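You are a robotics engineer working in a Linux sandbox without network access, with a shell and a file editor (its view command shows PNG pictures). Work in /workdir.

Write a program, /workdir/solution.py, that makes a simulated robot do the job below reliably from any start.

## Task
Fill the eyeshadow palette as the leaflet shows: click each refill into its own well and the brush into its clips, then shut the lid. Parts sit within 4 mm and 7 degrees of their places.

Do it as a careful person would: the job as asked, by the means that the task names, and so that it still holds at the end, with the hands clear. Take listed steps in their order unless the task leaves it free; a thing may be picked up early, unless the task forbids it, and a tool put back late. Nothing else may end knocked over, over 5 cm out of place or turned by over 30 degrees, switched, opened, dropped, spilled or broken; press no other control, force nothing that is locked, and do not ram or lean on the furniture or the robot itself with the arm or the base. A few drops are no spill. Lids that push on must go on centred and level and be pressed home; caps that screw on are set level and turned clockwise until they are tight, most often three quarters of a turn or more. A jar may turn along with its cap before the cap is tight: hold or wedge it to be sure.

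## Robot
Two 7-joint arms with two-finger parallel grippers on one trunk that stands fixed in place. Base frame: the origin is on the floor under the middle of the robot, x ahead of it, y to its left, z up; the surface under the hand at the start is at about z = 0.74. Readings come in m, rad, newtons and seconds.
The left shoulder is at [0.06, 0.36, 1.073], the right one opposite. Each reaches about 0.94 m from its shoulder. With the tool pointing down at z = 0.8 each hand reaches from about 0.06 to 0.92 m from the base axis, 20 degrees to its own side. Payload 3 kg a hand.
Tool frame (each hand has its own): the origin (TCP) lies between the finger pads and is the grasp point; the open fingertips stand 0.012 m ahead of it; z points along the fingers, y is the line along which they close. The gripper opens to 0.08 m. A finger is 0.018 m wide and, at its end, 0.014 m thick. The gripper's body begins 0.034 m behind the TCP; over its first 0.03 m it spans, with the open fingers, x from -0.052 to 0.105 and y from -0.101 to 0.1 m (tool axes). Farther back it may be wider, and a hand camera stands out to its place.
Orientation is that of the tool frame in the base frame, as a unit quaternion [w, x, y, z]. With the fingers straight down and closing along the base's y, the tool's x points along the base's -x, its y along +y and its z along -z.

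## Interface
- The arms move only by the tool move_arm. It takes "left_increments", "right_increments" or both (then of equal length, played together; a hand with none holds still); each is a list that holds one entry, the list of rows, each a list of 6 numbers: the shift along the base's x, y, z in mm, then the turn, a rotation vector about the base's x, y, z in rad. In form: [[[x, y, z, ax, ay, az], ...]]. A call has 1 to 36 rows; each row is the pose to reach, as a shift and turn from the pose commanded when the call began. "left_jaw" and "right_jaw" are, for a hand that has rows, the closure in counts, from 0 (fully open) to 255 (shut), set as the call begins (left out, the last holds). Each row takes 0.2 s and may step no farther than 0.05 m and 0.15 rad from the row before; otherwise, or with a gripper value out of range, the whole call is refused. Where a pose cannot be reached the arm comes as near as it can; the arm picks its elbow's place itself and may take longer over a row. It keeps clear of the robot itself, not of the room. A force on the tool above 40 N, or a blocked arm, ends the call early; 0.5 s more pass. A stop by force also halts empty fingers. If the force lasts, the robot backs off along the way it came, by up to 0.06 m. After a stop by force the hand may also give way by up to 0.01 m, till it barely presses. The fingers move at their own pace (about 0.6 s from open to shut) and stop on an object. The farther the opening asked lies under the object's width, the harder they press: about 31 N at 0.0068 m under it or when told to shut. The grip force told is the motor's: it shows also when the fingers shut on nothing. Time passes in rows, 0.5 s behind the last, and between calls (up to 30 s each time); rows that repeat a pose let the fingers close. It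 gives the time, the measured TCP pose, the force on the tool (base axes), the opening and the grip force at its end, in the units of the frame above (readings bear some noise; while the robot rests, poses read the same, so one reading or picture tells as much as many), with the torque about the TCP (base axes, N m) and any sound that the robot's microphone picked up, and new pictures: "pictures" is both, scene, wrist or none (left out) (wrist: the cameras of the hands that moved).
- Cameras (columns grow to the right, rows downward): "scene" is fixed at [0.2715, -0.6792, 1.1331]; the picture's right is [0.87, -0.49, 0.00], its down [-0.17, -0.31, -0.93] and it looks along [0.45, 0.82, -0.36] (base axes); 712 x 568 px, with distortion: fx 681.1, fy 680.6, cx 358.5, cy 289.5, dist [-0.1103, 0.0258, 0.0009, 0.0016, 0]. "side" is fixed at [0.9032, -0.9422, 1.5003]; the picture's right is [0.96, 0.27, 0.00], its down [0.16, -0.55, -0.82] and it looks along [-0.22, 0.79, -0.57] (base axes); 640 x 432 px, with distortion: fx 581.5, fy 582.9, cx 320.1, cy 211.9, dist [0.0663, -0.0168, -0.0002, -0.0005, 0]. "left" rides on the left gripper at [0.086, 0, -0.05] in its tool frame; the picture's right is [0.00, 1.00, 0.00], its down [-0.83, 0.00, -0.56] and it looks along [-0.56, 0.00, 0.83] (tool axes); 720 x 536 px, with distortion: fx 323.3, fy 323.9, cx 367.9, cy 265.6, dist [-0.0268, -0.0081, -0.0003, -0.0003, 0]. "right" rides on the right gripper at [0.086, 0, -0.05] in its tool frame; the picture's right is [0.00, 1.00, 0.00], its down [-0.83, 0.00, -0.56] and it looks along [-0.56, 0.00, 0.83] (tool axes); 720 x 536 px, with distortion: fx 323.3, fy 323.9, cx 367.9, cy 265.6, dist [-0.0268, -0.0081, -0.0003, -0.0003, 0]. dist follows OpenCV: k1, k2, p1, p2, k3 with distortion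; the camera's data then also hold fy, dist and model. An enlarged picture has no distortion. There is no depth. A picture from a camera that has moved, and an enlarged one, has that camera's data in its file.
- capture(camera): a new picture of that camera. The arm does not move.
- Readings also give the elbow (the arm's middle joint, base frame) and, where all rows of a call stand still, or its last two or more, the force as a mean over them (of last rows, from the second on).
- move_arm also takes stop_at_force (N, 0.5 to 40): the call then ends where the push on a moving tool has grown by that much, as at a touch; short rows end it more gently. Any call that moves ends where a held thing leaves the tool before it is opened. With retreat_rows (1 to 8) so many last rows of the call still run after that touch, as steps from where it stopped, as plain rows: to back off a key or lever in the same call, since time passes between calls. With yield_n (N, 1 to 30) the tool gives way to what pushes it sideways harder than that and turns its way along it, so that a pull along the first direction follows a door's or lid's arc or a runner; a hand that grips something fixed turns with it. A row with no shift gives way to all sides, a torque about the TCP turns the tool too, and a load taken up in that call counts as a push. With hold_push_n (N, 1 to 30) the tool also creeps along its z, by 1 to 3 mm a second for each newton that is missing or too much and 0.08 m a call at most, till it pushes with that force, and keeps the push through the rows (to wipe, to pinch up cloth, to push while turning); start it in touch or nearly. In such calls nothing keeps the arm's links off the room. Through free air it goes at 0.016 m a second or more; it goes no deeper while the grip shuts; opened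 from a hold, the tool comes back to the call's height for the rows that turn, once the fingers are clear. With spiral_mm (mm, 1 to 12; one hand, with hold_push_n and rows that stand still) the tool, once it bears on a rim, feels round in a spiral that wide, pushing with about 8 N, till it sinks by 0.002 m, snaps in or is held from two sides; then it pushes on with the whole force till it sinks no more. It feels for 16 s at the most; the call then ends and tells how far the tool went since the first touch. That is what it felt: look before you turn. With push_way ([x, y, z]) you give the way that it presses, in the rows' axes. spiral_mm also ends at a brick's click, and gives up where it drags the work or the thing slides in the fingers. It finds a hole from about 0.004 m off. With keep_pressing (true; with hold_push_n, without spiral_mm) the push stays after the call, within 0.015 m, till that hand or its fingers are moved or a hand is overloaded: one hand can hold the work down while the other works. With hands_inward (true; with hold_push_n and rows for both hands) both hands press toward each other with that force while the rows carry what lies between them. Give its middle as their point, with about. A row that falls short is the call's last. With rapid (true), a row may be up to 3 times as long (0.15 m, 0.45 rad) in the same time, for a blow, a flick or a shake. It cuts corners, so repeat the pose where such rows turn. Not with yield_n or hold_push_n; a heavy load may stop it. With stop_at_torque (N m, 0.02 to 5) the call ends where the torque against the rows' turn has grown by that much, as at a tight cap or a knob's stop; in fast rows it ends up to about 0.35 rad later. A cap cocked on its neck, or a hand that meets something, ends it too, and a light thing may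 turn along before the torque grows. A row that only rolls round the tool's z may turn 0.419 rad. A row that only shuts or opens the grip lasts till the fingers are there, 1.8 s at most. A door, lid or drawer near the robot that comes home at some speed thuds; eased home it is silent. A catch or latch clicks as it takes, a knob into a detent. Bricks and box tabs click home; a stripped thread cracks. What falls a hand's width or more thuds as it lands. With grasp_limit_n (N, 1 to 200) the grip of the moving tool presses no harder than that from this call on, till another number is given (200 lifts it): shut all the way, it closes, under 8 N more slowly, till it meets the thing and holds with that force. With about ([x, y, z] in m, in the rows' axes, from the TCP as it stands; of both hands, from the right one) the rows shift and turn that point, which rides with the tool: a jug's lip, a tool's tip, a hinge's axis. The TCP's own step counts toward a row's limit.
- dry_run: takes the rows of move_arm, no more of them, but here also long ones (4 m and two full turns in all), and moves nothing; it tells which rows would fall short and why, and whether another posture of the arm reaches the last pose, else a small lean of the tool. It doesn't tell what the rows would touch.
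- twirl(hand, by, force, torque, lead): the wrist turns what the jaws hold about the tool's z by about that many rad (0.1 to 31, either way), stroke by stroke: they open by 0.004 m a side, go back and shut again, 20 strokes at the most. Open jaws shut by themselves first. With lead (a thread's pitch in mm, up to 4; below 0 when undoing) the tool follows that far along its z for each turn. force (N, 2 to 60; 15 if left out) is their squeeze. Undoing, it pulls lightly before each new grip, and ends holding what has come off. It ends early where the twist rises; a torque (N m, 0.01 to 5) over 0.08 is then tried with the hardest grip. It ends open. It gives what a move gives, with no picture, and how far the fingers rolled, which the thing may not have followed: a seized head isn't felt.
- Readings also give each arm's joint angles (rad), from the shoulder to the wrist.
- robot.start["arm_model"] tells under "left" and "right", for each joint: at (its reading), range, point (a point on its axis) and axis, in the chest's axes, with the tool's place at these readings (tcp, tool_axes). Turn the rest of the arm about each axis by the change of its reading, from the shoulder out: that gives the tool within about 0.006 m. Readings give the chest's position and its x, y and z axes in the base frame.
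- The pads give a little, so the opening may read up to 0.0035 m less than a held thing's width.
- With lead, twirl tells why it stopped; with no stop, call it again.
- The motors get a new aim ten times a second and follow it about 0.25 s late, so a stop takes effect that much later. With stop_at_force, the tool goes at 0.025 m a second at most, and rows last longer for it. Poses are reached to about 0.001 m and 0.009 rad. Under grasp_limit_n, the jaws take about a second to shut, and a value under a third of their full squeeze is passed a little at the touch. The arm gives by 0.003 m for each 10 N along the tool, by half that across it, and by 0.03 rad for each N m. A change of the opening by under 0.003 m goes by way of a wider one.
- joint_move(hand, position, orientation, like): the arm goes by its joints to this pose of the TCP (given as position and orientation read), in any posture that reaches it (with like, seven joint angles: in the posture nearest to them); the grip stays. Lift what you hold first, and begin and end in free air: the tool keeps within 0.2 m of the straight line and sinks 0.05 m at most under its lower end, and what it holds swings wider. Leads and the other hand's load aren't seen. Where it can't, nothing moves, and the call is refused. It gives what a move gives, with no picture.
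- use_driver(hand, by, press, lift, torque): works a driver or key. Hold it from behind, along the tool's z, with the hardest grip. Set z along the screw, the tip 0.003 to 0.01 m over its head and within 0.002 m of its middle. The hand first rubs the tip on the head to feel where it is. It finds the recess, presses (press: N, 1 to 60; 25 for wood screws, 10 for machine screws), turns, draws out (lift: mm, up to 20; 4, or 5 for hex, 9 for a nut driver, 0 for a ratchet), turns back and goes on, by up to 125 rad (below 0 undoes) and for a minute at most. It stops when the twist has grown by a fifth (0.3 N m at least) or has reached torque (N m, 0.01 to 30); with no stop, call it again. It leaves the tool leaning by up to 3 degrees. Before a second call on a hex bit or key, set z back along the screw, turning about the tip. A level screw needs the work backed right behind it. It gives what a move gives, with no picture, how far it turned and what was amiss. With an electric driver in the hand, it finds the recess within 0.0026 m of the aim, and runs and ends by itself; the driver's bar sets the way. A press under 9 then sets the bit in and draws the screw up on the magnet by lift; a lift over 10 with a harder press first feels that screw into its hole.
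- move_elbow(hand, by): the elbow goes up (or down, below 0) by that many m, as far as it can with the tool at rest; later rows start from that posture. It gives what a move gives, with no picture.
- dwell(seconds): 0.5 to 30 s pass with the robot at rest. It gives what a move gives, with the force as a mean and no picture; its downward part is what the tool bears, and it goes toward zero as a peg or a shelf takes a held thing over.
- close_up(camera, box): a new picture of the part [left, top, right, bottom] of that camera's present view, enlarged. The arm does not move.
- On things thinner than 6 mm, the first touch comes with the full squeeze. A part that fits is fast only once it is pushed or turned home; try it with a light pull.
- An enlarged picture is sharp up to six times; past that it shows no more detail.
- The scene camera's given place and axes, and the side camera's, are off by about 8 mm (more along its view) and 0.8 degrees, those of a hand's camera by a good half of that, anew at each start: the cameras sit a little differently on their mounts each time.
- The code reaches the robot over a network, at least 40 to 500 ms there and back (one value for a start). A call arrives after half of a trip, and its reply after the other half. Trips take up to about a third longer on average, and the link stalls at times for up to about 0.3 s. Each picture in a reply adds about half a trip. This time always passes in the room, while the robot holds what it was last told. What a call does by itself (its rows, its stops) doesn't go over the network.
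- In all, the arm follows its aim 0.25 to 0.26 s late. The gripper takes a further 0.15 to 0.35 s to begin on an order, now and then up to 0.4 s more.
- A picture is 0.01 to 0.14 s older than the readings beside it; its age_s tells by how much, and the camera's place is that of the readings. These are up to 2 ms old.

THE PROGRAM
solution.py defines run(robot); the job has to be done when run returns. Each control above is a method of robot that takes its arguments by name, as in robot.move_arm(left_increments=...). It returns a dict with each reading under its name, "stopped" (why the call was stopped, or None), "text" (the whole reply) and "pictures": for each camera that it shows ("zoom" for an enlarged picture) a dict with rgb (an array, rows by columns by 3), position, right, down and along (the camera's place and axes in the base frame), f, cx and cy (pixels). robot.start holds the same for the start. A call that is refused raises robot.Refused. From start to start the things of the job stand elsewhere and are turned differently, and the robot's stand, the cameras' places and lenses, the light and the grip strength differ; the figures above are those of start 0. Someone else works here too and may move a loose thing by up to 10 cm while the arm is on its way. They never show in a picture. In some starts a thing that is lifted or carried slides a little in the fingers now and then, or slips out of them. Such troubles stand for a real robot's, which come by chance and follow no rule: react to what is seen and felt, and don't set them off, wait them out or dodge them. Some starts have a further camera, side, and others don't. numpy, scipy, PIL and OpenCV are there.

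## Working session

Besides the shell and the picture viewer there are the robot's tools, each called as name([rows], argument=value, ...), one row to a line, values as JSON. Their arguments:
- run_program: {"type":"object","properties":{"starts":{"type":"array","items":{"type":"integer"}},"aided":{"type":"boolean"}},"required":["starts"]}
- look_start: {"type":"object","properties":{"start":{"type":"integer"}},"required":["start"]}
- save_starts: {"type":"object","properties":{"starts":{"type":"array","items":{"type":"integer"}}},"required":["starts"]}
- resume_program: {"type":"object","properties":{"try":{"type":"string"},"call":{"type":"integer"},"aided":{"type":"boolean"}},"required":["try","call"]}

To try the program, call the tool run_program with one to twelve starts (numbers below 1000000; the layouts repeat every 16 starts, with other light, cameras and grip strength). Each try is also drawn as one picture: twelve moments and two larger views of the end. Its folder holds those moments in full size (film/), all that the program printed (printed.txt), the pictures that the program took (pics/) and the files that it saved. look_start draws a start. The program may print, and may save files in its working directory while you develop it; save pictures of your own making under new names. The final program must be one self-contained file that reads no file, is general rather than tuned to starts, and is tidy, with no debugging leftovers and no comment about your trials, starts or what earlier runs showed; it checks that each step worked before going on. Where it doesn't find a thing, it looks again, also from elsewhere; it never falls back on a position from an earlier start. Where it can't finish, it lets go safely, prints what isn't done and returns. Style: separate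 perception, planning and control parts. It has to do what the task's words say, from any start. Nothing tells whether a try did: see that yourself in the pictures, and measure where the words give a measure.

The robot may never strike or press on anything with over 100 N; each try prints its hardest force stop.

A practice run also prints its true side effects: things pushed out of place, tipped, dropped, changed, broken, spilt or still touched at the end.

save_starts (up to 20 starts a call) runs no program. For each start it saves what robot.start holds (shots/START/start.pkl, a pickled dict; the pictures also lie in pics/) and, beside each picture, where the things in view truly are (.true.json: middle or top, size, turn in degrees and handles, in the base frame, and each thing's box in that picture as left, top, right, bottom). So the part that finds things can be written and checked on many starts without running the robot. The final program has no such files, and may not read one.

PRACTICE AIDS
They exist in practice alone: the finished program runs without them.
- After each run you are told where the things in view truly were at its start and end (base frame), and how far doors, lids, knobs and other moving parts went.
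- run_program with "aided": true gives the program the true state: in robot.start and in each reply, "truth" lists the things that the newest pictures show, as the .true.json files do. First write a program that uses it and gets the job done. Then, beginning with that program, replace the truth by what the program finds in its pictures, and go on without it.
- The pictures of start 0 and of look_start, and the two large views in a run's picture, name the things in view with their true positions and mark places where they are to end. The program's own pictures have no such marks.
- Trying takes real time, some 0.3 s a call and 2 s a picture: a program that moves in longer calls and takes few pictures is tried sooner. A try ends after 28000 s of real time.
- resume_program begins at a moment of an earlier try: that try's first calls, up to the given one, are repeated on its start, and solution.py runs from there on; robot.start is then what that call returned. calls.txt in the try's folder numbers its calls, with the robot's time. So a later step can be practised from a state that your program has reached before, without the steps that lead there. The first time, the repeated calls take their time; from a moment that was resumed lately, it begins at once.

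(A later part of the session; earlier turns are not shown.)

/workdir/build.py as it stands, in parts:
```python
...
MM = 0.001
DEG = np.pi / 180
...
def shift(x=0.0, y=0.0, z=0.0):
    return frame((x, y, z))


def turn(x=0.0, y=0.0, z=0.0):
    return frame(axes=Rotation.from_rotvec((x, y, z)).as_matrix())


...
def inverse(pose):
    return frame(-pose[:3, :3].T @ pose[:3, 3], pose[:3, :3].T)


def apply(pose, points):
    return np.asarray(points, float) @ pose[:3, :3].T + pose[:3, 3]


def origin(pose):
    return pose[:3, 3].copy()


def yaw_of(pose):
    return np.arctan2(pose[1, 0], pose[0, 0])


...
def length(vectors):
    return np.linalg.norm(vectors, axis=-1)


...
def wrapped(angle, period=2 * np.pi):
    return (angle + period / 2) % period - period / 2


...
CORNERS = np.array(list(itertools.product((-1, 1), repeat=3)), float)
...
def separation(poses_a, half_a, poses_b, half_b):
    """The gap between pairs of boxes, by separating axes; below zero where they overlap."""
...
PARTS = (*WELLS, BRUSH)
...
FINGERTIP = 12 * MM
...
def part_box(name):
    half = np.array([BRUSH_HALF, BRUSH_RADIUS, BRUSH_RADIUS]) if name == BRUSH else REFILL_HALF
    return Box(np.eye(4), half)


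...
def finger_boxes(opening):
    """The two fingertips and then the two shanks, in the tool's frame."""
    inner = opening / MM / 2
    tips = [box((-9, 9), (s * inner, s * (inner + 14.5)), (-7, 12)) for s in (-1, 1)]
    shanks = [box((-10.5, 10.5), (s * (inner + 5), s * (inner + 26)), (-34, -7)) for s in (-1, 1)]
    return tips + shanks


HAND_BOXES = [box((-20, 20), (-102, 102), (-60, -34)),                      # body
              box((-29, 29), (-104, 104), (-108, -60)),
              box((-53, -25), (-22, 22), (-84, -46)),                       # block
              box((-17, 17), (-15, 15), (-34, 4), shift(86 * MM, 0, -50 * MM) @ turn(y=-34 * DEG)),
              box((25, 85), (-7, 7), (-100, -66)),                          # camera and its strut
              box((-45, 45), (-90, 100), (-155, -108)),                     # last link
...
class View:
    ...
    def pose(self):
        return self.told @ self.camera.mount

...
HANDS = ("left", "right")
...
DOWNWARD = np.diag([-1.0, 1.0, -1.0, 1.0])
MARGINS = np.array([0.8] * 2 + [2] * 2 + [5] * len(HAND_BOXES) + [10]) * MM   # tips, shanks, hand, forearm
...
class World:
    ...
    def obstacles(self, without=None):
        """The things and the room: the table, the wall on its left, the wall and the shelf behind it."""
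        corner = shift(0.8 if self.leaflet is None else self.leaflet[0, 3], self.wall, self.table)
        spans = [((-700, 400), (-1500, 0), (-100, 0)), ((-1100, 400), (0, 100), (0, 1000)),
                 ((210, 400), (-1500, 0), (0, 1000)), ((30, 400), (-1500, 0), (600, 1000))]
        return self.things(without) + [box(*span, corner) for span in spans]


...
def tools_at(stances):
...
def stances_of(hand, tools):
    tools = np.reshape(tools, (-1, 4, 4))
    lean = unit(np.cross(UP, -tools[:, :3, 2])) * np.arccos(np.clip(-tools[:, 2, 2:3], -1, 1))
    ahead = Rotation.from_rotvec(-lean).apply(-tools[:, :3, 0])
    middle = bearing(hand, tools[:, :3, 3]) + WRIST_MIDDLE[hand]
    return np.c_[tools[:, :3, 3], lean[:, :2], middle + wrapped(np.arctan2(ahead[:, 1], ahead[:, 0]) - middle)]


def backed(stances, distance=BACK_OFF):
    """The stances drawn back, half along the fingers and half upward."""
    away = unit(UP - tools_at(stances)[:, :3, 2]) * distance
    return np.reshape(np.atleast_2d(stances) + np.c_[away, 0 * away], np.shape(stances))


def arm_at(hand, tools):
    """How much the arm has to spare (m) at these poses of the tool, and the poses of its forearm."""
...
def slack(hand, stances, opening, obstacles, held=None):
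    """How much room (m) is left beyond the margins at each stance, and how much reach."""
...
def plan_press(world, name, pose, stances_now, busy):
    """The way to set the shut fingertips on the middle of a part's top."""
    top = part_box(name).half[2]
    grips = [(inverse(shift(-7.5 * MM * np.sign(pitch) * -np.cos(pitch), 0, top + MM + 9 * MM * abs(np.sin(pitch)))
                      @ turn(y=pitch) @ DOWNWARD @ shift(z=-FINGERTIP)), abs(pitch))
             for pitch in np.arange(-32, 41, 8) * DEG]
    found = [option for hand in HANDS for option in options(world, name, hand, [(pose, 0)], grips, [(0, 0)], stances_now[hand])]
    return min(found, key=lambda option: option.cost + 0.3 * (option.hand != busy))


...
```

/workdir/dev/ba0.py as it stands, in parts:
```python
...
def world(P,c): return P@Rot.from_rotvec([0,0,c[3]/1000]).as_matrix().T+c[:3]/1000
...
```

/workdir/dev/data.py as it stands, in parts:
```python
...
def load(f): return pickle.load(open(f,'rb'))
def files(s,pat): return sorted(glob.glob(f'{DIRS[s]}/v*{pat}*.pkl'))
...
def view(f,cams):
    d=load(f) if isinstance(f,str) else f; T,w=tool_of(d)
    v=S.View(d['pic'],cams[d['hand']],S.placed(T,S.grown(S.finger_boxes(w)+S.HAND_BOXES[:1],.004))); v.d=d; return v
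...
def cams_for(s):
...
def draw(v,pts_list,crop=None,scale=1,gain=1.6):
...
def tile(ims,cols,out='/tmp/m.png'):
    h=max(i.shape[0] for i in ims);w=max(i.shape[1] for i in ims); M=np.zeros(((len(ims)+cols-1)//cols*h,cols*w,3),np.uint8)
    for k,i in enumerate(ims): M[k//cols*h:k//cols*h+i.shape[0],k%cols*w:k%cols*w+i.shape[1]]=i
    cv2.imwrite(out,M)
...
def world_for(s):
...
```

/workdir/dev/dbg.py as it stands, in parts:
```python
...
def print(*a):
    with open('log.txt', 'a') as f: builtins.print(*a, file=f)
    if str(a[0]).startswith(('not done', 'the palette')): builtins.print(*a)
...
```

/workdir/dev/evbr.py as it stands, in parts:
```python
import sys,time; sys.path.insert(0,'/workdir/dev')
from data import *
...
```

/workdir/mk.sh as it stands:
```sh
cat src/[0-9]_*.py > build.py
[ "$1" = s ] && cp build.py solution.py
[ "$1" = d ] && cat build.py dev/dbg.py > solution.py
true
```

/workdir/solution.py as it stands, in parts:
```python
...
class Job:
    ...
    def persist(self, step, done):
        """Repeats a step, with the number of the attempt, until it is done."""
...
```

```bash
cd /workdir; cat > dev/m_lid.py <<'E'

def _do(self):
    self.examine = lambda name, spots: self.world.loose.update({name: spots[0]} if spots else {})
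    self.persist(self.explore, lambda: bool(self.world.loose))
    return [] if self.persist(self.shut_lid, lambda: max(self.world.lid_angles) == 0) else ['lid']
Job.do = _do
E
sh mk.sh d; cat dev/m_lid.py >> solution.py
python3 - <<'E'
import pickle,glob
f=glob.glob('/workdir/shots/*/start.pkl')[0]
m=pickle.load(open(f,'rb'))['arm_model']['left']
print(m if not isinstance(m,dict) else [ (j['at'],j['range']) for j in m.get('joints',[])] or m)
E
```

```text
{'at': [0.08517, 0.08011, 0.07557, 2.18515, -0.00785, 0.87633, 0.16616], 'range': [[-2.86234, 2.86234], [-1.72788, 1.72788], [-2.86234, 2.86234], [0.10472, 3.03687], [-2.86234, 2.86234], [-0.57596, 3.12414], [-3.64774, 2.07694]], 'point': [[0.06, 0.36, 0.0], [0.06, 0.36, 0.0], [0.0852, 0.3578, 0.315], [0.1664, 0.3447, 0.3084], [0.5096, 0.288, 0.1261], [0.5096, 0.288, 0.1261], [0.5964, 0.2735, 0.0191]], 'axis': [[0.0, 0.0, -1.0], [0.0851, 0.9964, 0.0], [-0.0798, 0.0068, -0.9968], [0.1599, 0.9871, -0.006], [-0.758, 0.1267, 0.6399], [0.1648, 0.9863, 0.0], [-0.0001, 0.0, 1.0]], 'slides': [False, False, False, False, False, False, False], 'tcp': [0.5964, 0.2734, -0.0809], 'tool_axes': [[-1.0, -0.0005, -0.0001], [-0.0005, 1.0, 0.0], [0.0001, 0.0, -1.0]]}
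```

run_program(starts=[17,21,25,26], aided=true)

```text
start 17: the program ran to its end; ended at 142 s after 55 calls; force stops 0; side effects: none; picture: runs/016_start17/film.png
truly, at the start (base frame, m): palette case middle [0.649, -0.025, 0.751], turned -90.0 degrees; cream eyeshadow refill middle [0.491, 0.053, 0.747], turned -9.0 degrees; pink eyeshadow refill middle [0.749, -0.155, 0.756], turned 42.0 degrees; purple eyeshadow refill middle [0.589, 0.224, 0.753], turned -6.0 degrees; orange eyeshadow refill middle [0.781, 0.357, 0.747], turned -99.0 degrees; brown eyeshadow refill middle [0.676, 0.388, 0.747], turned -176.0 degrees; teal eyeshadow refill middle [0.699, -0.274, 0.756], turned -63.0 degrees; eyeshadow brush middle [0.541, -0.209, 0.745], turned -49.0 degrees; refill board middle [0.673, 0.255, 0.744], turned -90.0 degrees; brush board middle [0.691, -0.219, 0.75], turned -92.0 degrees; palette lid middle [0.756, -0.025, 0.797], turned to 125.0 degrees (shut 0.0, open 125.0)
truly, at the end (base frame, m): palette case middle [0.647, -0.025, 0.751], turned -90.0 degrees; cream eyeshadow refill middle [0.491, 0.053, 0.747], turned -9.0 degrees; pink eyeshadow refill middle [0.749, -0.155, 0.756], turned 42.0 degrees; purple eyeshadow refill middle [0.589, 0.224, 0.753], turned -6.0 degrees; orange eyeshadow refill middle [0.781, 0.357, 0.747], turned -99.0 degrees; brown eyeshadow refill middle [0.676, 0.388, 0.747], turned -176.0 degrees; teal eyeshadow refill middle [0.699, -0.274, 0.756], turned -63.0 degrees; eyeshadow brush middle [0.541, -0.209, 0.745], turned -49.0 degrees
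truly, parts that move: palette lid turns from 0 (shut) to 125 (open) degrees: 125 at the start, -0 to 125 on the way, -0 at the end
the palette is filled and shut

start 21: the program ran to its end; ended at 138 s after 55 calls; force stops 0; side effects: none; picture: runs/016_start21/film.png
truly, at the start (base frame, m): palette case middle [0.661, -0.056, 0.751], turned -82.0 degrees; cream eyeshadow refill middle [0.695, 0.189, 0.756], turned -74.0 degrees; pink eyeshadow refill middle [0.544, -0.307, 0.747], turned 83.0 degrees; purple eyeshadow refill middle [0.639, 0.073, 0.747], turned -9.0 degrees; orange eyeshadow refill middle [0.683, 0.336, 0.747], turned 109.0 degrees; brown eyeshadow refill middle [0.601, 0.215, 0.747], turned 96.0 degrees; teal eyeshadow refill middle [0.688, -0.398, 0.747], turned -22.0 degrees; eyeshadow brush middle [0.725, -0.286, 0.754], turned 4.0 degrees; brush board middle [0.663, -0.26, 0.75], turned -87.0 degrees; refill board middle [0.695, 0.211, 0.744], turned -87.0 degrees; palette lid middle [0.768, -0.041, 0.797], turned to 125.0 degrees (shut 0.0, open 125.0); palette leaflet middle [0.9, 0.064, 0.873], turned -91.0 degrees
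truly, at the end (base frame, m): palette case middle [0.659, -0.056, 0.751], turned -81.0 degrees; cream eyeshadow refill middle [0.695, 0.189, 0.756], turned -74.0 degrees; pink eyeshadow refill middle [0.544, -0.307, 0.747], turned 83.0 degrees; purple eyeshadow refill middle [0.639, 0.073, 0.747], turned -9.0 degrees; orange eyeshadow refill middle [0.683, 0.336, 0.747], turned 109.0 degrees; brown eyeshadow refill middle [0.601, 0.215, 0.747], turned 96.0 degrees; teal eyeshadow refill middle [0.688, -0.398, 0.747], turned -22.0 degrees; eyeshadow brush middle [0.725, -0.286, 0.754], turned 4.0 degrees
truly, parts that move: palette lid turns from 0 (shut) to 125 (open) degrees: 125 at the start, -0 to 125 on the way, -0 at the end
the palette is filled and shut

start 25: the program ran to its end; ended at 163 s after 57 calls; force stops 0; side effects: none; picture: runs/016_start25/film.png
truly, at the start (base frame, m): palette case middle [0.708, 0.015, 0.751], turned -91.0 degrees; cream eyeshadow refill middle [0.594, -0.147, 0.747], turned -134.0 degrees; pink eyeshadow refill middle [0.511, -0.129, 0.747], turned 79.0 degrees; purple eyeshadow refill middle [0.706, 0.333, 0.756], turned 156.0 degrees; orange eyeshadow refill middle [0.759, 0.145, 0.752], turned -48.0 degrees; brown eyeshadow refill middle [0.597, 0.084, 0.747], turned -10.0 degrees; teal eyeshadow refill middle [0.697, -0.167, 0.756], turned 11.0 degrees; eyeshadow brush middle [0.74, -0.294, 0.754], turned 98.0 degrees; refill board middle [0.704, 0.258, 0.744], turned -112.0 degrees; brush board middle [0.737, -0.262, 0.75], turned -92.0 degrees; palette lid middle [0.816, 0.013, 0.797], turned to 125.0 degrees (shut 0.0, open 125.0); palette leaflet middle [0.94, 0.124, 0.873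], turned -95.0 degrees
truly, at the end (base frame, m): palette case middle [0.708, 0.015, 0.751], turned -91.0 degrees; cream eyeshadow refill middle [0.594, -0.147, 0.747], turned -134.0 degrees; pink eyeshadow refill middle [0.511, -0.129, 0.747], turned 79.0 degrees; purple eyeshadow refill middle [0.706, 0.333, 0.756], turned 156.0 degrees; orange eyeshadow refill middle [0.759, 0.145, 0.752], turned -48.0 degrees; brown eyeshadow refill middle [0.597, 0.084, 0.747], turned -10.0 degrees; teal eyeshadow refill middle [0.697, -0.167, 0.756], turned 11.0 degrees; eyeshadow brush middle [0.74, -0.294, 0.754], turned 98.0 degrees
truly, parts that move: palette lid turns from 0 (shut) to 125 (open) degrees: 125 at the start, -0 to 125 on the way, -0 at the end
the palette is filled and shut

start 26: the program ran to its end; ended at 144 s after 56 calls; force stops 0; side effects: none; picture: runs/016_start26/film.png
truly, at the start (base frame, m): palette case middle [0.63, -0.009, 0.751], turned -88.0 degrees; cream eyeshadow refill middle [0.601, 0.294, 0.747], turned -93.0 degrees; pink eyeshadow refill middle [0.575, -0.255, 0.747], turned 125.0 degrees; purple eyeshadow refill middle [0.592, 0.2, 0.752], turned 71.0 degrees; orange eyeshadow refill middle [0.767, 0.294, 0.755], turned -169.0 degrees; brown eyeshadow refill middle [0.704, 0.323, 0.752], turned -41.0 degrees; teal eyeshadow refill middle [0.768, -0.191, 0.747], turned 100.0 degrees; eyeshadow brush middle [0.679, -0.116, 0.745], turned -178.0 degrees; brush board middle [0.673, -0.265, 0.75], turned -90.0 degrees; refill board middle [0.685, 0.209, 0.744], turned -104.0 degrees; palette lid middle [0.738, -0.006, 0.797], turned to 125.0 degrees (shut 0.0, open 125.0); palette leaflet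 middle [0.902, -0.065, 0.873], turned -89.0 degrees
truly, at the end (base frame, m): palette case middle [0.629, -0.007, 0.751], turned -89.0 degrees; cream eyeshadow refill middle [0.601, 0.294, 0.747], turned -93.0 degrees; pink eyeshadow refill middle [0.575, -0.255, 0.747], turned 125.0 degrees; purple eyeshadow refill middle [0.592, 0.2, 0.752], turned 71.0 degrees; orange eyeshadow refill middle [0.767, 0.294, 0.755], turned -169.0 degrees; brown eyeshadow refill middle [0.704, 0.323, 0.752], turned -41.0 degrees; teal eyeshadow refill middle [0.768, -0.191, 0.747], turned 100.0 degrees; eyeshadow brush middle [0.679, -0.116, 0.745], turned -178.0 degrees
truly, parts that move: palette lid turns from 0 (shut) to 125 (open) degrees: 125 at the start, -0 to 125 on the way, -0 at the end
the palette is filled and shut
```

```bash
cd /workdir; for s in 17 21 25 26; do echo == $s; cat runs/016_start$s/log.txt | cut -c1-190; done
```

```text
== 17
 calib [648.7 -25.1 753.1] tilt 0.0 yaw -0 0.63 [array([-2.2, -4.1, -1.7]), array([0.5, 3.5, 3.8])]
 stroke 40 left 0.09 [ 0.7   0.04  0.84 -0.01 -1.05 -0.01] [ 0.76  0.04  0.83 -0.   -0.35 -0.01]
  swept 41 [ 760.9    43.    829.5    -5.08 -349.68   -6.09] [0.0, -0.4, -0.1] 0.0156 0.2
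  swept 43 [  699.2     43.3    845.3     -7.8  -1042.73    -6.92] [0.4, -0.5, -1.3] 0.0023 14.3
 stroke 49 right 0.0 [ 0.74 -0.03  0.87  0.   -0.   -0.01] [ 0.6  -0.02  0.78  0.   -0.   -0.01]
   call 52 move_arm None ['heard: click']
  swept 52 [602.2  -26.   786.3   -0.01  -2.    -8.  ] [-0.3, 0.0, -0.9] 0.0 34.5
  press True 0.7832 [0.3, 0.2, 0.4]
the palette is filled and shut
== 21
 calib [660.8 -55.8 753.3] tilt 0.0 yaw 8 0.59 [array([-1.2, -1.7, -5.3]), array([ 4.6, -2.5, -2.1])]
 stroke 40 left 0.09 [ 0.7   0.02  0.85  0.15 -1.04  0.14] [ 0.76  0.03  0.83  0.05 -0.35  0.14]
  swept 41 [ 762.3   27.6  829.2   49.7 -343.1  148.4] [-0.3, -0.4, -0.2] 0.0159 0.0
  swept 43 [  699.7     20.2    845.6    152.33 -1036.23   147.88] [0.3, 0.8, -2.4] 0.0023 11.3
 stroke 49 right 0.0 [ 0.75 -0.04  0.87  0.   -0.    0.14] [ 0.61 -0.06  0.78  0.   -0.    0.14]
   call 52 move_arm None ['heard: click']
  swept 52 [614.7  -61.7  787.9    0.28  -3.99 140.05] [0.4, -1.2, -0.7] 0.0 21.7
  press True 0.783 [0.0, 0.2, -0.5]
the palette is filled and shut
== 25
 calib [708.4  15.1 754. ] tilt 0.0 yaw -1 0.63 [array([ 3. , -2.5, -2.2]), array([-3.8, -3. , -2.7])]
 stroke 42 left 0.09 [ 0.76  0.08  0.85 -0.02 -1.05 -0.02] [ 0.82  0.08  0.83 -0.01 -0.35 -0.02]
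  swept 43 [ 821.2    81.5   831.4    -7.59 -351.58  -20.3 ] [0.4, 0.6, 0.2] 0.0156 0.1
  swept 45 [  760.      82.2    846.2    -22.49 -1042.5    -23.07] [-0.2, -0.8, -2.8] 0.0025 13.4
 stroke 51 left 0.29 [ 0.8   0.01  0.87 -0.08 -0.15 -0.02] [ 0.66  0.02  0.79 -0.08 -0.15 -0.02]
   call 54 move_arm None ['heard: click']
  swept 54 [ 660.6    16.7   789.9   -81.76 -147.34  -22.09] [0.3, 0.6, 0.0] 0.0 8.8
  press True 0.7848 [-0.1, 0.1, 1.5]
the palette is filled and shut
== 26
 calib [629.9  -7.9 753. ] tilt 0.0 yaw 1 0.59 [array([1.2, 3.2, 4.8]), array([-1.1,  1.3, -0.4])]
 stroke 40 left 0.09 [ 0.68 -0.08  0.84  0.03 -1.05  0.03] [ 0.74 -0.07  0.83  0.01 -0.35  0.03]
  swept 41 [ 743.1   -73.1   830.9     9.56 -347.62   20.3 ] [-0.5, 0.5, -0.4] 0.0161 0.0
  swept 43 [  681.7    -75.2    845.6     21.4  -1049.73    20.81] [0.4, 1.6, 4.2] 0.0024 13.9
 stroke 50 left 0.0 [ 0.72 -0.01  0.87  0.   -0.    0.03] [ 0.58 -0.01  0.78  0.   -0.    0.03]
   call 53 move_arm None ['heard: click']
  swept 53 [584.2   -8.2  786.8   -0.03   2.    32.  ] [-0.6, 0.7, 0.0] 0.0 7.1
  press True 0.7832 [0.6, -0.8, -0.3]
the palette is filled and shut
```

```bash
cd /workdir; cat > /tmp/h1.py <<'E'
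import sys,time; sys.path.insert(0,'/workdir/dev')
from data import *
from build import *
rng=np.random.default_rng(0)
def best(w,n,tools,opening,label,info):
    o=f'  {label}:'
    for hand in HANDS:
        st=stances_of(hand,tools); room,spare=slack(hand,st,opening,w.obstacles(n))
        sc=np.minimum(room,spare/4); ok=sc>=0
        if ok.any():
            r2,s2=slack(hand,backed(st[ok]),opening,w.obstacles(n)); sc[ok]=np.minimum(sc[ok],np.minimum(r2,s2/4))
        i=sc.argmax(); good=sc>.001
        if good.any():
            k=np.where(good,np.degrees(length(st[:,3:5])),999).argmin()
            o+=f' {hand[0]} n={good.sum()} best {sc[i]*1000:.1f} [{info(i)}] least lean {np.degrees(length(st[k,3:5])):.0f} [{info(k)}];'
    print(o)
for s,n in((18,'cream'),(19,'brown'),(19,'brush'),(23,'cream'),(29,'brown'),(30,'brush'),(31,'orange'),(20,'brush')):
    w=world_for(s); w.wall=.62; pose=w.loose[n]; print(s,n,origin(pose))
    for m in PARTS[:PARTS.index(n)]: w.loose.pop(m); w.seated.append(m)
    N=4000; top=part_box(n).half[2]
    # askew grips
    pitch=rng.uniform(-48,48,N)*DEG; yaw=rng.uniform(-np.pi,np.pi,N); off=rng.uniform(-25,25,N)*MM*(n=='brush')
    tools=np.array([pose@shift(o)@turn(z=y)@shift(z=(0 if n=='brush' else top)-((2.5 if n=='brush' else 6)-7.5*abs(np.sin(p)))*MM)@turn(y=p)@DOWNWARD@shift(z=-FINGERTIP) for p,y,o in zip(pitch,yaw,off)])
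    ask=np.degrees(np.abs(wrapped(yaw,np.pi if n=='brush' else np.pi/2))); 
    for lim,op in(((25,.028),(45,.04)) if n=='brush' else ((25,.048),(45,.051))):
        k=np.nonzero(ask<lim)[0]; best(w,n,tools[k],op,f'askew<{lim}',lambda i:f'p{np.degrees(pitch[k[i]]):.0f} a{ask[k[i]]:.0f}')
    # fingertip on top
    lean=rng.uniform(-50,50,(N,2))*DEG; tools=tools_at(np.c_[np.zeros((N,3)),lean,yaw])
    cs=np.einsum('nij,kj->nki',tools[:,:3,:3],np.array([[x,y,.012] for x in(-.009,.009) for y in(-.0145,.0145)])); low=cs[np.arange(N),cs[...,2].argmin(1)]
    tools[:,:3,3]=origin(pose)+[0,0,top]-low
    best(w,n,tools,0,'top',lambda i:f'{np.degrees(lean[i]).round()}')
E
python3 /tmp/h1.py
```

```text
18 cream [0.734 0.131 0.747]
  askew<25: l n=10 best 3.2 [p17 a25] least lean 4 [p-4 a18];
  askew<45: l n=121 best 6.9 [p10 a40] least lean 2 [p2 a42]; r n=11 best 3.3 [p-28 a45] least lean 24 [p-24 a42];
  top: l n=92 best 10.9 [[39. -4.]] least lean 10 [[8. 6.]]; r n=26 best 3.2 [[ 27. -15.]] least lean 26 [[ 21. -15.]];
19 brown [0.913 0.4   0.747]
  askew<25:
  askew<45:
  top: l n=4 best 1.9 [[-36. -43.]] least lean 49 [[-39. -31.]];
19 brush [0.73  0.074 0.745]
  askew<25:
  askew<45:
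  top: l n=1 best 2.3 [[36. -6.]] least lean 36 [[36. -6.]]; r n=2 best 2.3 [[36. -6.]] least lean 32 [[29. 12.]];
23 cream [0.539 0.235 0.747]
  askew<25:
  askew<45: l n=2 best 1.5 [p48 a38] least lean 47 [p47 a38]; r n=2 best 1.5 [p48 a38] least lean 47 [p47 a38];
  top: l n=25 best 7.5 [[-35. -40.]] least lean 44 [[-33. -29.]]; r n=7 best 4.6 [[-24. -37.]] least lean 44 [[-24. -37.]];
29 brown [0.858 0.035 0.747]
  askew<25: l n=35 best 5.5 [p40 a16] least lean 28 [p28 a6];
  askew<45: l n=93 best 5.9 [p47 a32] least lean 28 [p28 a6];
  top: l n=56 best 5.9 [[ -5. -48.]] least lean 33 [[-18. -28.]];
30 brush [0.791 0.072 0.745]
  askew<25:
  askew<45:
  top: l n=226 best 9.9 [[-16. -36.]] least lean 3 [[ 3. -2.]]; r n=50 best 4.6 [[  5. -34.]] least lean 27 [[ 14. -23.]];
31 orange [0.781 0.242 0.747]
  askew<25: l n=1 best 1.4 [p11 a21] least lean 10 [p11 a21];
  askew<45: l n=1 best 1.4 [p11 a21] least lean 10 [p11 a21];
  top: l n=4 best 8.9 [[-25.   8.]] least lean 17 [[-17.   5.]];
20 brush [ 0.772 -0.186  0.745]
  askew<25:
  askew<45:
  top: r n=144 best 9.9 [[-16. -10.]] least lean 1 [[-1.  0.]];
```

```bash
cd /workdir; sed -n 8,48p runs/015_start25/printed.txt | cut -c1-170; grep -h -E "slipped|left the tool|leaves" runs/*/printed.txt | sort | uniq -c | cut -c1-200
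```

```text
 examine 61 purple 1 [708.1 332.4 754.4] tilt 2.0 yaw -23 [0.706, 0.333, 0.756]
done: finding the things
 pick 61 purple left grip[ 0.1  0.  13. ] p-8.0 [ 0.71  0.33  0.77 -0.04 -0.16 -0.39] 0.49
  held w 0.0309 [705.7 332.8 756.5] tilt 0.1 yaw -24
  aim 69 grip[ 0.5 -0.6 13.2] p-7.6 miss [-0.65  0.43 18.85] [ 0.  -0.6 -0.5] drop 5.3
  aim 72 grip[ 0.7 -0.9 13.3] p-8.0 miss [-0.36 -0.47 -0.97] [0.  0.4 0.1] drop 5.3
  before press [0.19 1.54 0.95]
  press True 0.7764 [0.0, -0.2, 0.3]
  press True 0.7764 [-0.7, -0.9, 1.0]
setback: the purple did not snap in
 examine 82 purple 1 [740.2 -30.3 757.5] tilt 0.1 yaw -1 [0.74, -0.029, 0.757]
  before press [0.39 1.38 0.11]
  press True 0.7764 [-0.7, 0.2, 0.6]
  press True 0.7763 [-0.2, -0.1, 0.4]
setback: the purple did not snap in
 examine 89 purple 1 [740.2 -29.9 757.8] tilt 0.1 yaw -1 [0.74, -0.029, 0.757]
  before press [0.23 1.68 0.12]
  press True 0.7762 [-0.3, 0.0, 0.8]
  press True 0.7762 [-0.1, -0.1, 0.8]
setback: the purple did not snap in
 examine 96 purple 1 [740.4 -30.2 757.6] tilt 0.3 yaw -1 [0.74, -0.029, 0.757]
  before press [0.2  1.51 0.3 ]
  press True 0.7761 [-1.3, 0.0, 0.5]
  press True 0.7761 [-0.3, -0.4, 0.4]
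setback: the purple did not snap in
 examine 103 purple 1 [740.9 -29.7 757.7] tilt 0.2 yaw -2 [0.741, -0.029, 0.757]
  before press [0.49 1.6  0.78]
   call 106 move_arm stopped in row 14 (left hand): F; the commanded  ['heard: snap']
  press True 0.7766 [0.2, -0.2, 0.4]
done: purple
 pick 107 pink left grip[ 0.   0.  14.8] p-0.0 [ 0.51 -0.13  0.76 -0.   -0.   -0.19] 0.39
  held w 0.031 [ 511.7 -130.3  747.2] tilt 0.2 yaw -11
  aim 115 grip[ 0.8 -0.8 13.2] p-0.2 miss [-1.39 -0.05 20.48] [ 0.5  0.1 -0. ] drop 6.8
  aim 118 grip[ 0.9 -0.7 13.1] p-0.3 miss [-0.08 -0.61  0.61] [-0.1 -0.  -0.1] drop 6.8
  before press [0.22 1.75 0.12]
   call 124 move_arm stopped in row 10 (left hand): F; the commanded  ['heard: snap']
  press True 0.7754 [1.2, 0.1, -0.3]
done: pink
 pick 125 cream left grip[ 0.   0.  14.8] p-0.0 [ 0.59 -0.15  0.76  0.   -0.   -0.76] 0.4
  held w 0.0311 [ 594.7 -147.8  747.1] tilt 0.5 yaw 137
  aim 133 grip[ 0.3 -0.7 14.7] p-0.3 miss [ 0.22 -1.57 19.16] [-0.5  0.5 -0.4] drop 5.8
      1    call 152 move_arm stopped in row 10 (left hand): the held thing left the tool; the commanded pose is now the measured  []
      1 setback: the left arm was stopped: stopped in row 10 (left hand): the held thing left the tool; the commanded pose is now the measured one
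      1 setback: the purple slipped out of the fingers
```

```bash
cd /workdir; python3 - <<'E'
import sys; sys.path.insert(0,'/workdir/dev'); from ed import *
sub('p','shift(-7.5 * MM * np.sign(pitch) * -np.cos(pitch), 0,','shift(-8 * MM * np.sign(pitch) * np.cos(pitch), 0,')
E
sh mk.sh; cat > /tmp/h2.py <<'E'
exec(open('/tmp/h1.py').read().split("for s,n in")[0])
for s,n in((19,'brush'),(30,'brush'),(20,'brush'),(29,'brush'),(26,'brush')):
    w=world_for(s); w.wall=.62; pose=w.loose[n]; print(s,n,origin(pose),np.degrees(yaw_of(pose)))
    for m in PARTS[:PARTS.index(n)]: w.loose.pop(m); w.seated.append(m)
    N=12000; top=part_box(n).half[2]
    pitch=rng.uniform(-48,48,N)*DEG; ask=rng.uniform(-45,45,N); yaw=ask*DEG+np.pi*rng.integers(0,2,N); off=rng.uniform(-50,50,N)*MM
    tools=np.array([pose@shift(o)@turn(z=y)@shift(z=-(2.5-7.5*abs(np.sin(p)))*MM)@turn(y=p)@DOWNWARD@shift(z=-FINGERTIP) for p,y,o in zip(pitch,yaw,off)])
    for lim,op in((4,.016),(15,.022),(30,.028),(45,.04)):
        k=np.nonzero(np.abs(ask)<lim)[0]; best(w,n,tools[k],op,f'askew<{lim}',lambda i:f'p{np.degrees(pitch[k[i]]):.0f} a{ask[k[i]]:.0f} o{off[k[i]]*1000:.0f}')
    N=3000
    lean=rng.uniform(-20,20,(N,2))*DEG; yaw=yaw_of(pose)+np.pi/2*rng.integers(0,4,N); tools=tools_at(np.c_[np.zeros((N,3)),lean,yaw])
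    cs=np.einsum('nij,kj->nki',tools[:,:3,:3],np.array([[x,y,z] for x in(-.009,.009) for y in(-.0145,.0145) for z in (.012,.005)]))
    for side in(-1,1):
        d=pose[:3,1]*side
        tools[:,:3,3]=origin(pose)-d*(.007+(cs@d).max(1))[:,None]; tools[:,2,3]=w.table+.0015-cs[...,2].min(1)
        best(w,n,tools,0,f'rake {d.round(1)}',lambda i:f'{np.degrees(lean[i]).round()}')
E
python3 /tmp/h2.py; python3 - <<'E'
import sys; sys.path.insert(0,'/workdir/dev')
from data import *
cams,case=cams_for(19)
ims=[draw(view(f,cams),[],None,.7,1.4) for f in files(19,'full_*brush')+files(19,'zoom_*brush')+files(19,'full_brown')][:3]
tile(ims,3)
E
```

```text
19 brush [0.73  0.074 0.745] 178.0
  askew<4:
  askew<15:
  askew<30:
  askew<45:
  rake [ 0.  1. -0.]:
  rake [-0. -1.  0.]:
30 brush [0.791 0.072 0.745] -89.99999999999999
  askew<4:
  askew<15:
  askew<30:
  askew<45:
  rake [-1. -0. -0.]:
  rake [1. 0. 0.]:
20 brush [ 0.772 -0.186  0.745] 100.0
  askew<4: r n=44 best 1.9 [p-13 a-3 o-49] least lean 13 [p-13 a-3 o-49];
  askew<15: r n=158 best 2.2 [p-1 a-14 o-47] least lean 1 [p-1 a-14 o-47];
  askew<30: r n=166 best 2.2 [p-1 a-14 o-47] least lean 1 [p-1 a-25 o-46];
  askew<45: r n=6 best 1.6 [p22 a45 o-34] least lean 22 [p22 a45 o-34];
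  rake [ 1.   0.2 -0. ]:
  rake [-1.  -0.2  0. ]:
29 brush [ 0.877 -0.206  0.748] -125.00000000000001
  askew<4: r n=12 best 4.1 [p-26 a0 o19] least lean 16 [p-21 a-1 o21];
  askew<15: r n=38 best 3.6 [p47 a9 o6] least lean 10 [p-15 a-15 o23];
  askew<30: r n=50 best 4.8 [p-18 a-28 o25] least lean 10 [p14 a-27 o20];
  askew<45: r n=74 best 4.7 [p16 a-44 o28] least lean 8 [p11 a-36 o33];
  rake [-0.8  0.6 -0. ]:
  rake [ 0.8 -0.6  0. ]:
26 brush [ 0.679 -0.116  0.745] -178.0
  askew<4: l n=365 best 2.2 [p0 a-3 o20] least lean 0 [p0 a-3 o20]; r n=454 best 2.2 [p0 a-3 o20] least lean 0 [p0 a-3 o20];
  askew<15: l n=1023 best 2.2 [p-0 a7 o10] least lean 0 [p-0 a7 o10]; r n=1264 best 2.2 [p-0 a7 o10] least lean 0 [p-0 a7 o10];
  askew<30: l n=1754 best 2.2 [p-0 a7 o10] least lean 0 [p-0 a7 o10]; r n=2049 best 2.2 [p-0 a7 o10] least lean 0 [p-0 a7 o10];
  askew<45: l n=1182 best 2.2 [p0 a-17 o42] least lean 0 [p0 a-17 o42]; r n=1160 best 2.2 [p0 a-17 o42] least lean 0 [p0 a8 o-10];
  rake [-0.  1. -0.]:
  rake [ 0. -1.  0.]:
```

View /tmp/m.png

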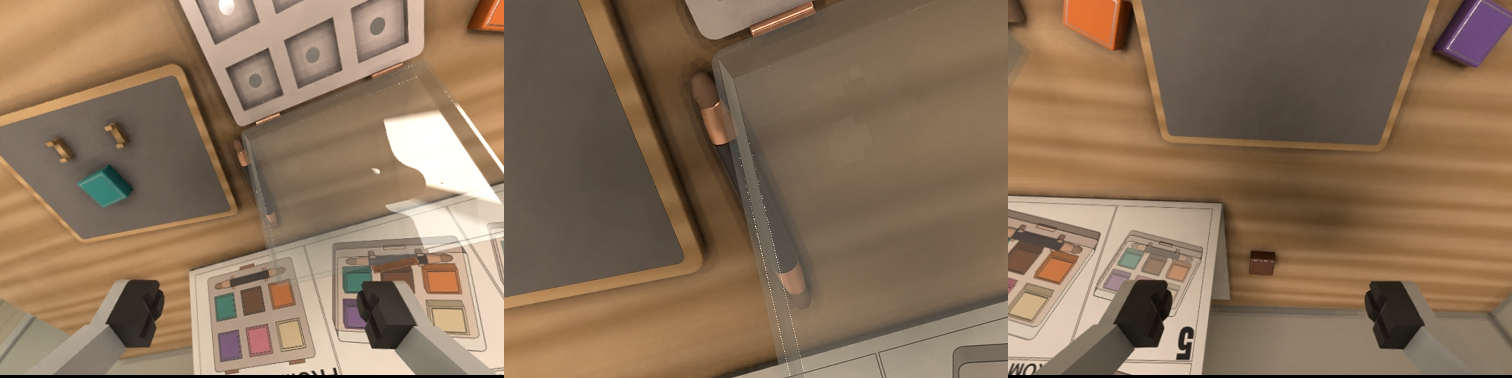

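```bash
cd /workdir; sed -i 's/w.table+.0015/w.table+.0028/; s/@shift(o)@turn(z=y)@shift(z=-(2.5/@shift(o)@turn(x=rng.uniform(-12,12)*DEG)@turn(z=y)@shift(z=-(1.5/' /tmp/h2.py; sed -i "s/,(29,'brush'),(26,'brush')//" /tmp/h2.py;  sed -i 's/good=sc>.001/good=sc>.0002/' /tmp/h1.py; python3 /tmp/h2.py
```

```text
19 brush [0.73  0.074 0.745] 178.0
  askew<4:
  askew<15:
  askew<30:
  askew<45:
  rake [ 0.  1. -0.]:
  rake [-0. -1.  0.]:
30 brush [0.791 0.072 0.745] -89.99999999999999
  askew<4:
  askew<15:
  askew<30:
  askew<45:
  rake [-1. -0. -0.]: l n=232 best 2.0 [[-4. -9.]] least lean 7 [[-1. -6.]];
  rake [1. 0. 0.]: l n=696 best 2.0 [[-5.  3.]] least lean 0 [[ 0. -0.]]; r n=164 best 2.0 [[ 12. -17.]] least lean 15 [[  4. -14.]];
20 brush [ 0.772 -0.186  0.745] 100.0
  askew<4: r n=16 best 2.2 [p38 a-2 o-23] least lean 19 [p19 a-3 o-47];
  askew<15: r n=85 best 2.9 [p-5 a-15 o-43] least lean 5 [p-5 a-15 o-43];
  askew<30: r n=102 best 2.5 [p-5 a-15 o-43] least lean 1 [p0 a-29 o-44];
  askew<45: r n=3 best 2.4 [p31 a44 o-50] least lean 19 [p18 a44 o-33];
  rake [ 1.   0.2 -0. ]:
  rake [-1.  -0.2  0. ]: r n=260 best 2.0 [[10. -1.]] least lean 1 [[ 0. -1.]];
```

```bash
cd /workdir; cat > /tmp/h3.py <<'E'
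exec(open('/tmp/h1.py').read().split("for s,n in")[0])
w=world_for(19); n='brush'; pose=w.loose[n]; w.wall=.62
for m in PARTS[:6]: w.loose.pop(m); w.seated.append(m)
print(origin(w.case),np.degrees(yaw_of(w.case)),origin(w.leaflet),apply(inverse(w.case),origin(pose)),[ (apply(b.pose,CORNERS*b.half)[::2,:2]) for b in w.boards][-3:][0])
ob=w.obstacles(n)
for off,ask,p,r in((-47,0,0,0),(-47,0,0,8),(-47,0,0,-8),(-50,0,0,10),(-50,0,0,-10),(47,0,30,0),(47,0,-30,0),(50,20,-30,0),(50,-20,-30,0),(50,20,30,0),(50,-20,30,0)):
  for fl in (0,np.pi):
    T=pose@shift(off*MM)@turn(x=r*DEG)@turn(z=ask*DEG)@shift(z=-(1.5-7.5*abs(np.sin(p*DEG)))*MM)@turn(y=p*DEG)@turn(z=fl)@DOWNWARD@shift(z=-FINGERTIP)
    bs=finger_boxes(.016+abs(ask)*.0003)+HAND_BOXES; o=''
    for k,b in enumerate(bs):
        g=[separation((T@b.pose)[None],b.half[None],x.pose[None],x.half[None])[0]-MARGINS[k] for x in ob]
        if min(g)<0: o+=f' b{k}/o{np.argmin(g)}:{min(g)*1000:.0f}'
    print(off,ask,p,r,round(fl),origin(T),o,[round(arm_at(h,T[None])[0][0]*1000) for h in HANDS])
E
python3 /tmp/h3.py
```

```text
[0.603 0.156 0.754] -1.0 [0.821 0.142 0.74 ] [ 0.128 -0.08  -0.009] [[ 0.72  -0.156]
 [ 0.572 -0.133]
 [ 0.751  0.041]
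 [ 0.603  0.064]]
-47 0 0 0 0 [0.777 0.072 0.756]  b5/o3:-3 b6/o3:-17 b7/o0:-21 b8/o0:-4 [15, -49]
-47 0 0 0 3 [0.777 0.072 0.756]  b5/o3:-3 b7/o3:-8 b8/o3:-3 [15, -49]
-47 0 0 8 0 [0.777 0.074 0.756]  b5/o3:-3 b6/o3:-21 b7/o0:-21 b8/o0:-5 b9/o3:-7 [23, -66]
-47 0 0 8 3 [0.777 0.074 0.756]  b5/o3:-3 b7/o3:-10 b8/o3:-17 b9/o3:-8 [23, -66]
-47 0 0 -8 0 [0.777 0.071 0.756]  b5/o3:-3 b6/o3:-8 b7/o0:-21 b8/o0:-4 [4, -35]
-47 0 0 -8 3 [0.777 0.071 0.756]  b5/o3:-3 b7/o3:-2 [4, -35]
-50 0 0 10 0 [0.78  0.074 0.756]  b0/o17:-1 b5/o3:-0 b6/o3:-19 b7/o0:-18 b8/o0:-8 b9/o3:-8 [22, -72]
-50 0 0 10 3 [0.78  0.074 0.756]  b1/o17:-1 b5/o3:-0 b7/o3:-13 b8/o3:-21 b9/o3:-9 [22, -72]
-50 0 0 -10 0 [0.78  0.07  0.756]  b1/o17:-1 b5/o3:-0 b6/o3:-5 b7/o0:-18 b8/o0:-7 [-1, -34]
-50 0 0 -10 3 [0.78  0.07  0.756]  b0/o17:-1 b5/o3:-0 b7/o3:-0 [-1, -34]
47 0 30 0 0 [0.677 0.076 0.758]  b0/o3:-15 b1/o5:-1 b2/o3:-10 b7/o3:-10 [98, 91]
47 0 30 0 3 [0.677 0.076 0.758]  b0/o5:-1 b1/o3:-15 b3/o3:-10 b7/o8:-13 [136, 91]
47 0 -30 0 0 [0.689 0.075 0.758]  b0/o3:-8 b2/o3:-13 b4/o3:-28 b5/o3:-41 b7/o17:-4 b9/o3:-1 [-8, -69]
47 0 -30 0 3 [0.689 0.075 0.758]  b1/o3:-8 b3/o3:-13 b4/o3:-28 b5/o3:-41 b9/o3:-1 [-8, -69]
50 20 -30 0 0 [0.686 0.078 0.758]  b0/o3:-18 b1/o5:-1 b2/o3:-24 b4/o3:-37 b5/o3:-44 b7/o17:-4 b9/o3:-20 [15, -84]
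50 20 -30 0 3 [0.686 0.078 0.758]  b0/o5:-1 b1/o3:-18 b3/o3:-24 b4/o3:-37 b5/o3:-44 b9/o3:-21 [15, -84]
50 -20 -30 0 0 [0.686 0.073 0.758]  b0/o3:-8 b1/o5:-5 b2/o3:-12 b4/o3:-26 b5/o3:-37 b7/o17:-4 [-13, -39]
50 -20 -30 0 3 [0.686 0.073 0.758]  b0/o5:-5 b1/o3:-8 b3/o3:-12 b4/o3:-26 b5/o3:-37 [-13, -39]
50 20 30 0 0 [0.674 0.074 0.758]  b0/o3:-19 b1/o5:-5 b2/o11:-4 b7/o3:-19 [142, 83]
50 20 30 0 3 [0.674 0.074 0.758]  b0/o5:-5 b1/o3:-19 b3/o11:-4 b7/o17:-4 [92, 105]
50 -20 30 0 0 [0.674 0.078 0.758]  b0/o3:-17 b1/o5:-3 b2/o3:-18 b4/o3:-20 b5/o3:-1 [46, 71]
50 -20 30 0 3 [0.674 0.078 0.758]  b0/o5:-3 b1/o3:-17 b3/o3:-18 b4/o3:-20 b5/o3:-1 b7/o14:-24 [180, 68]
```

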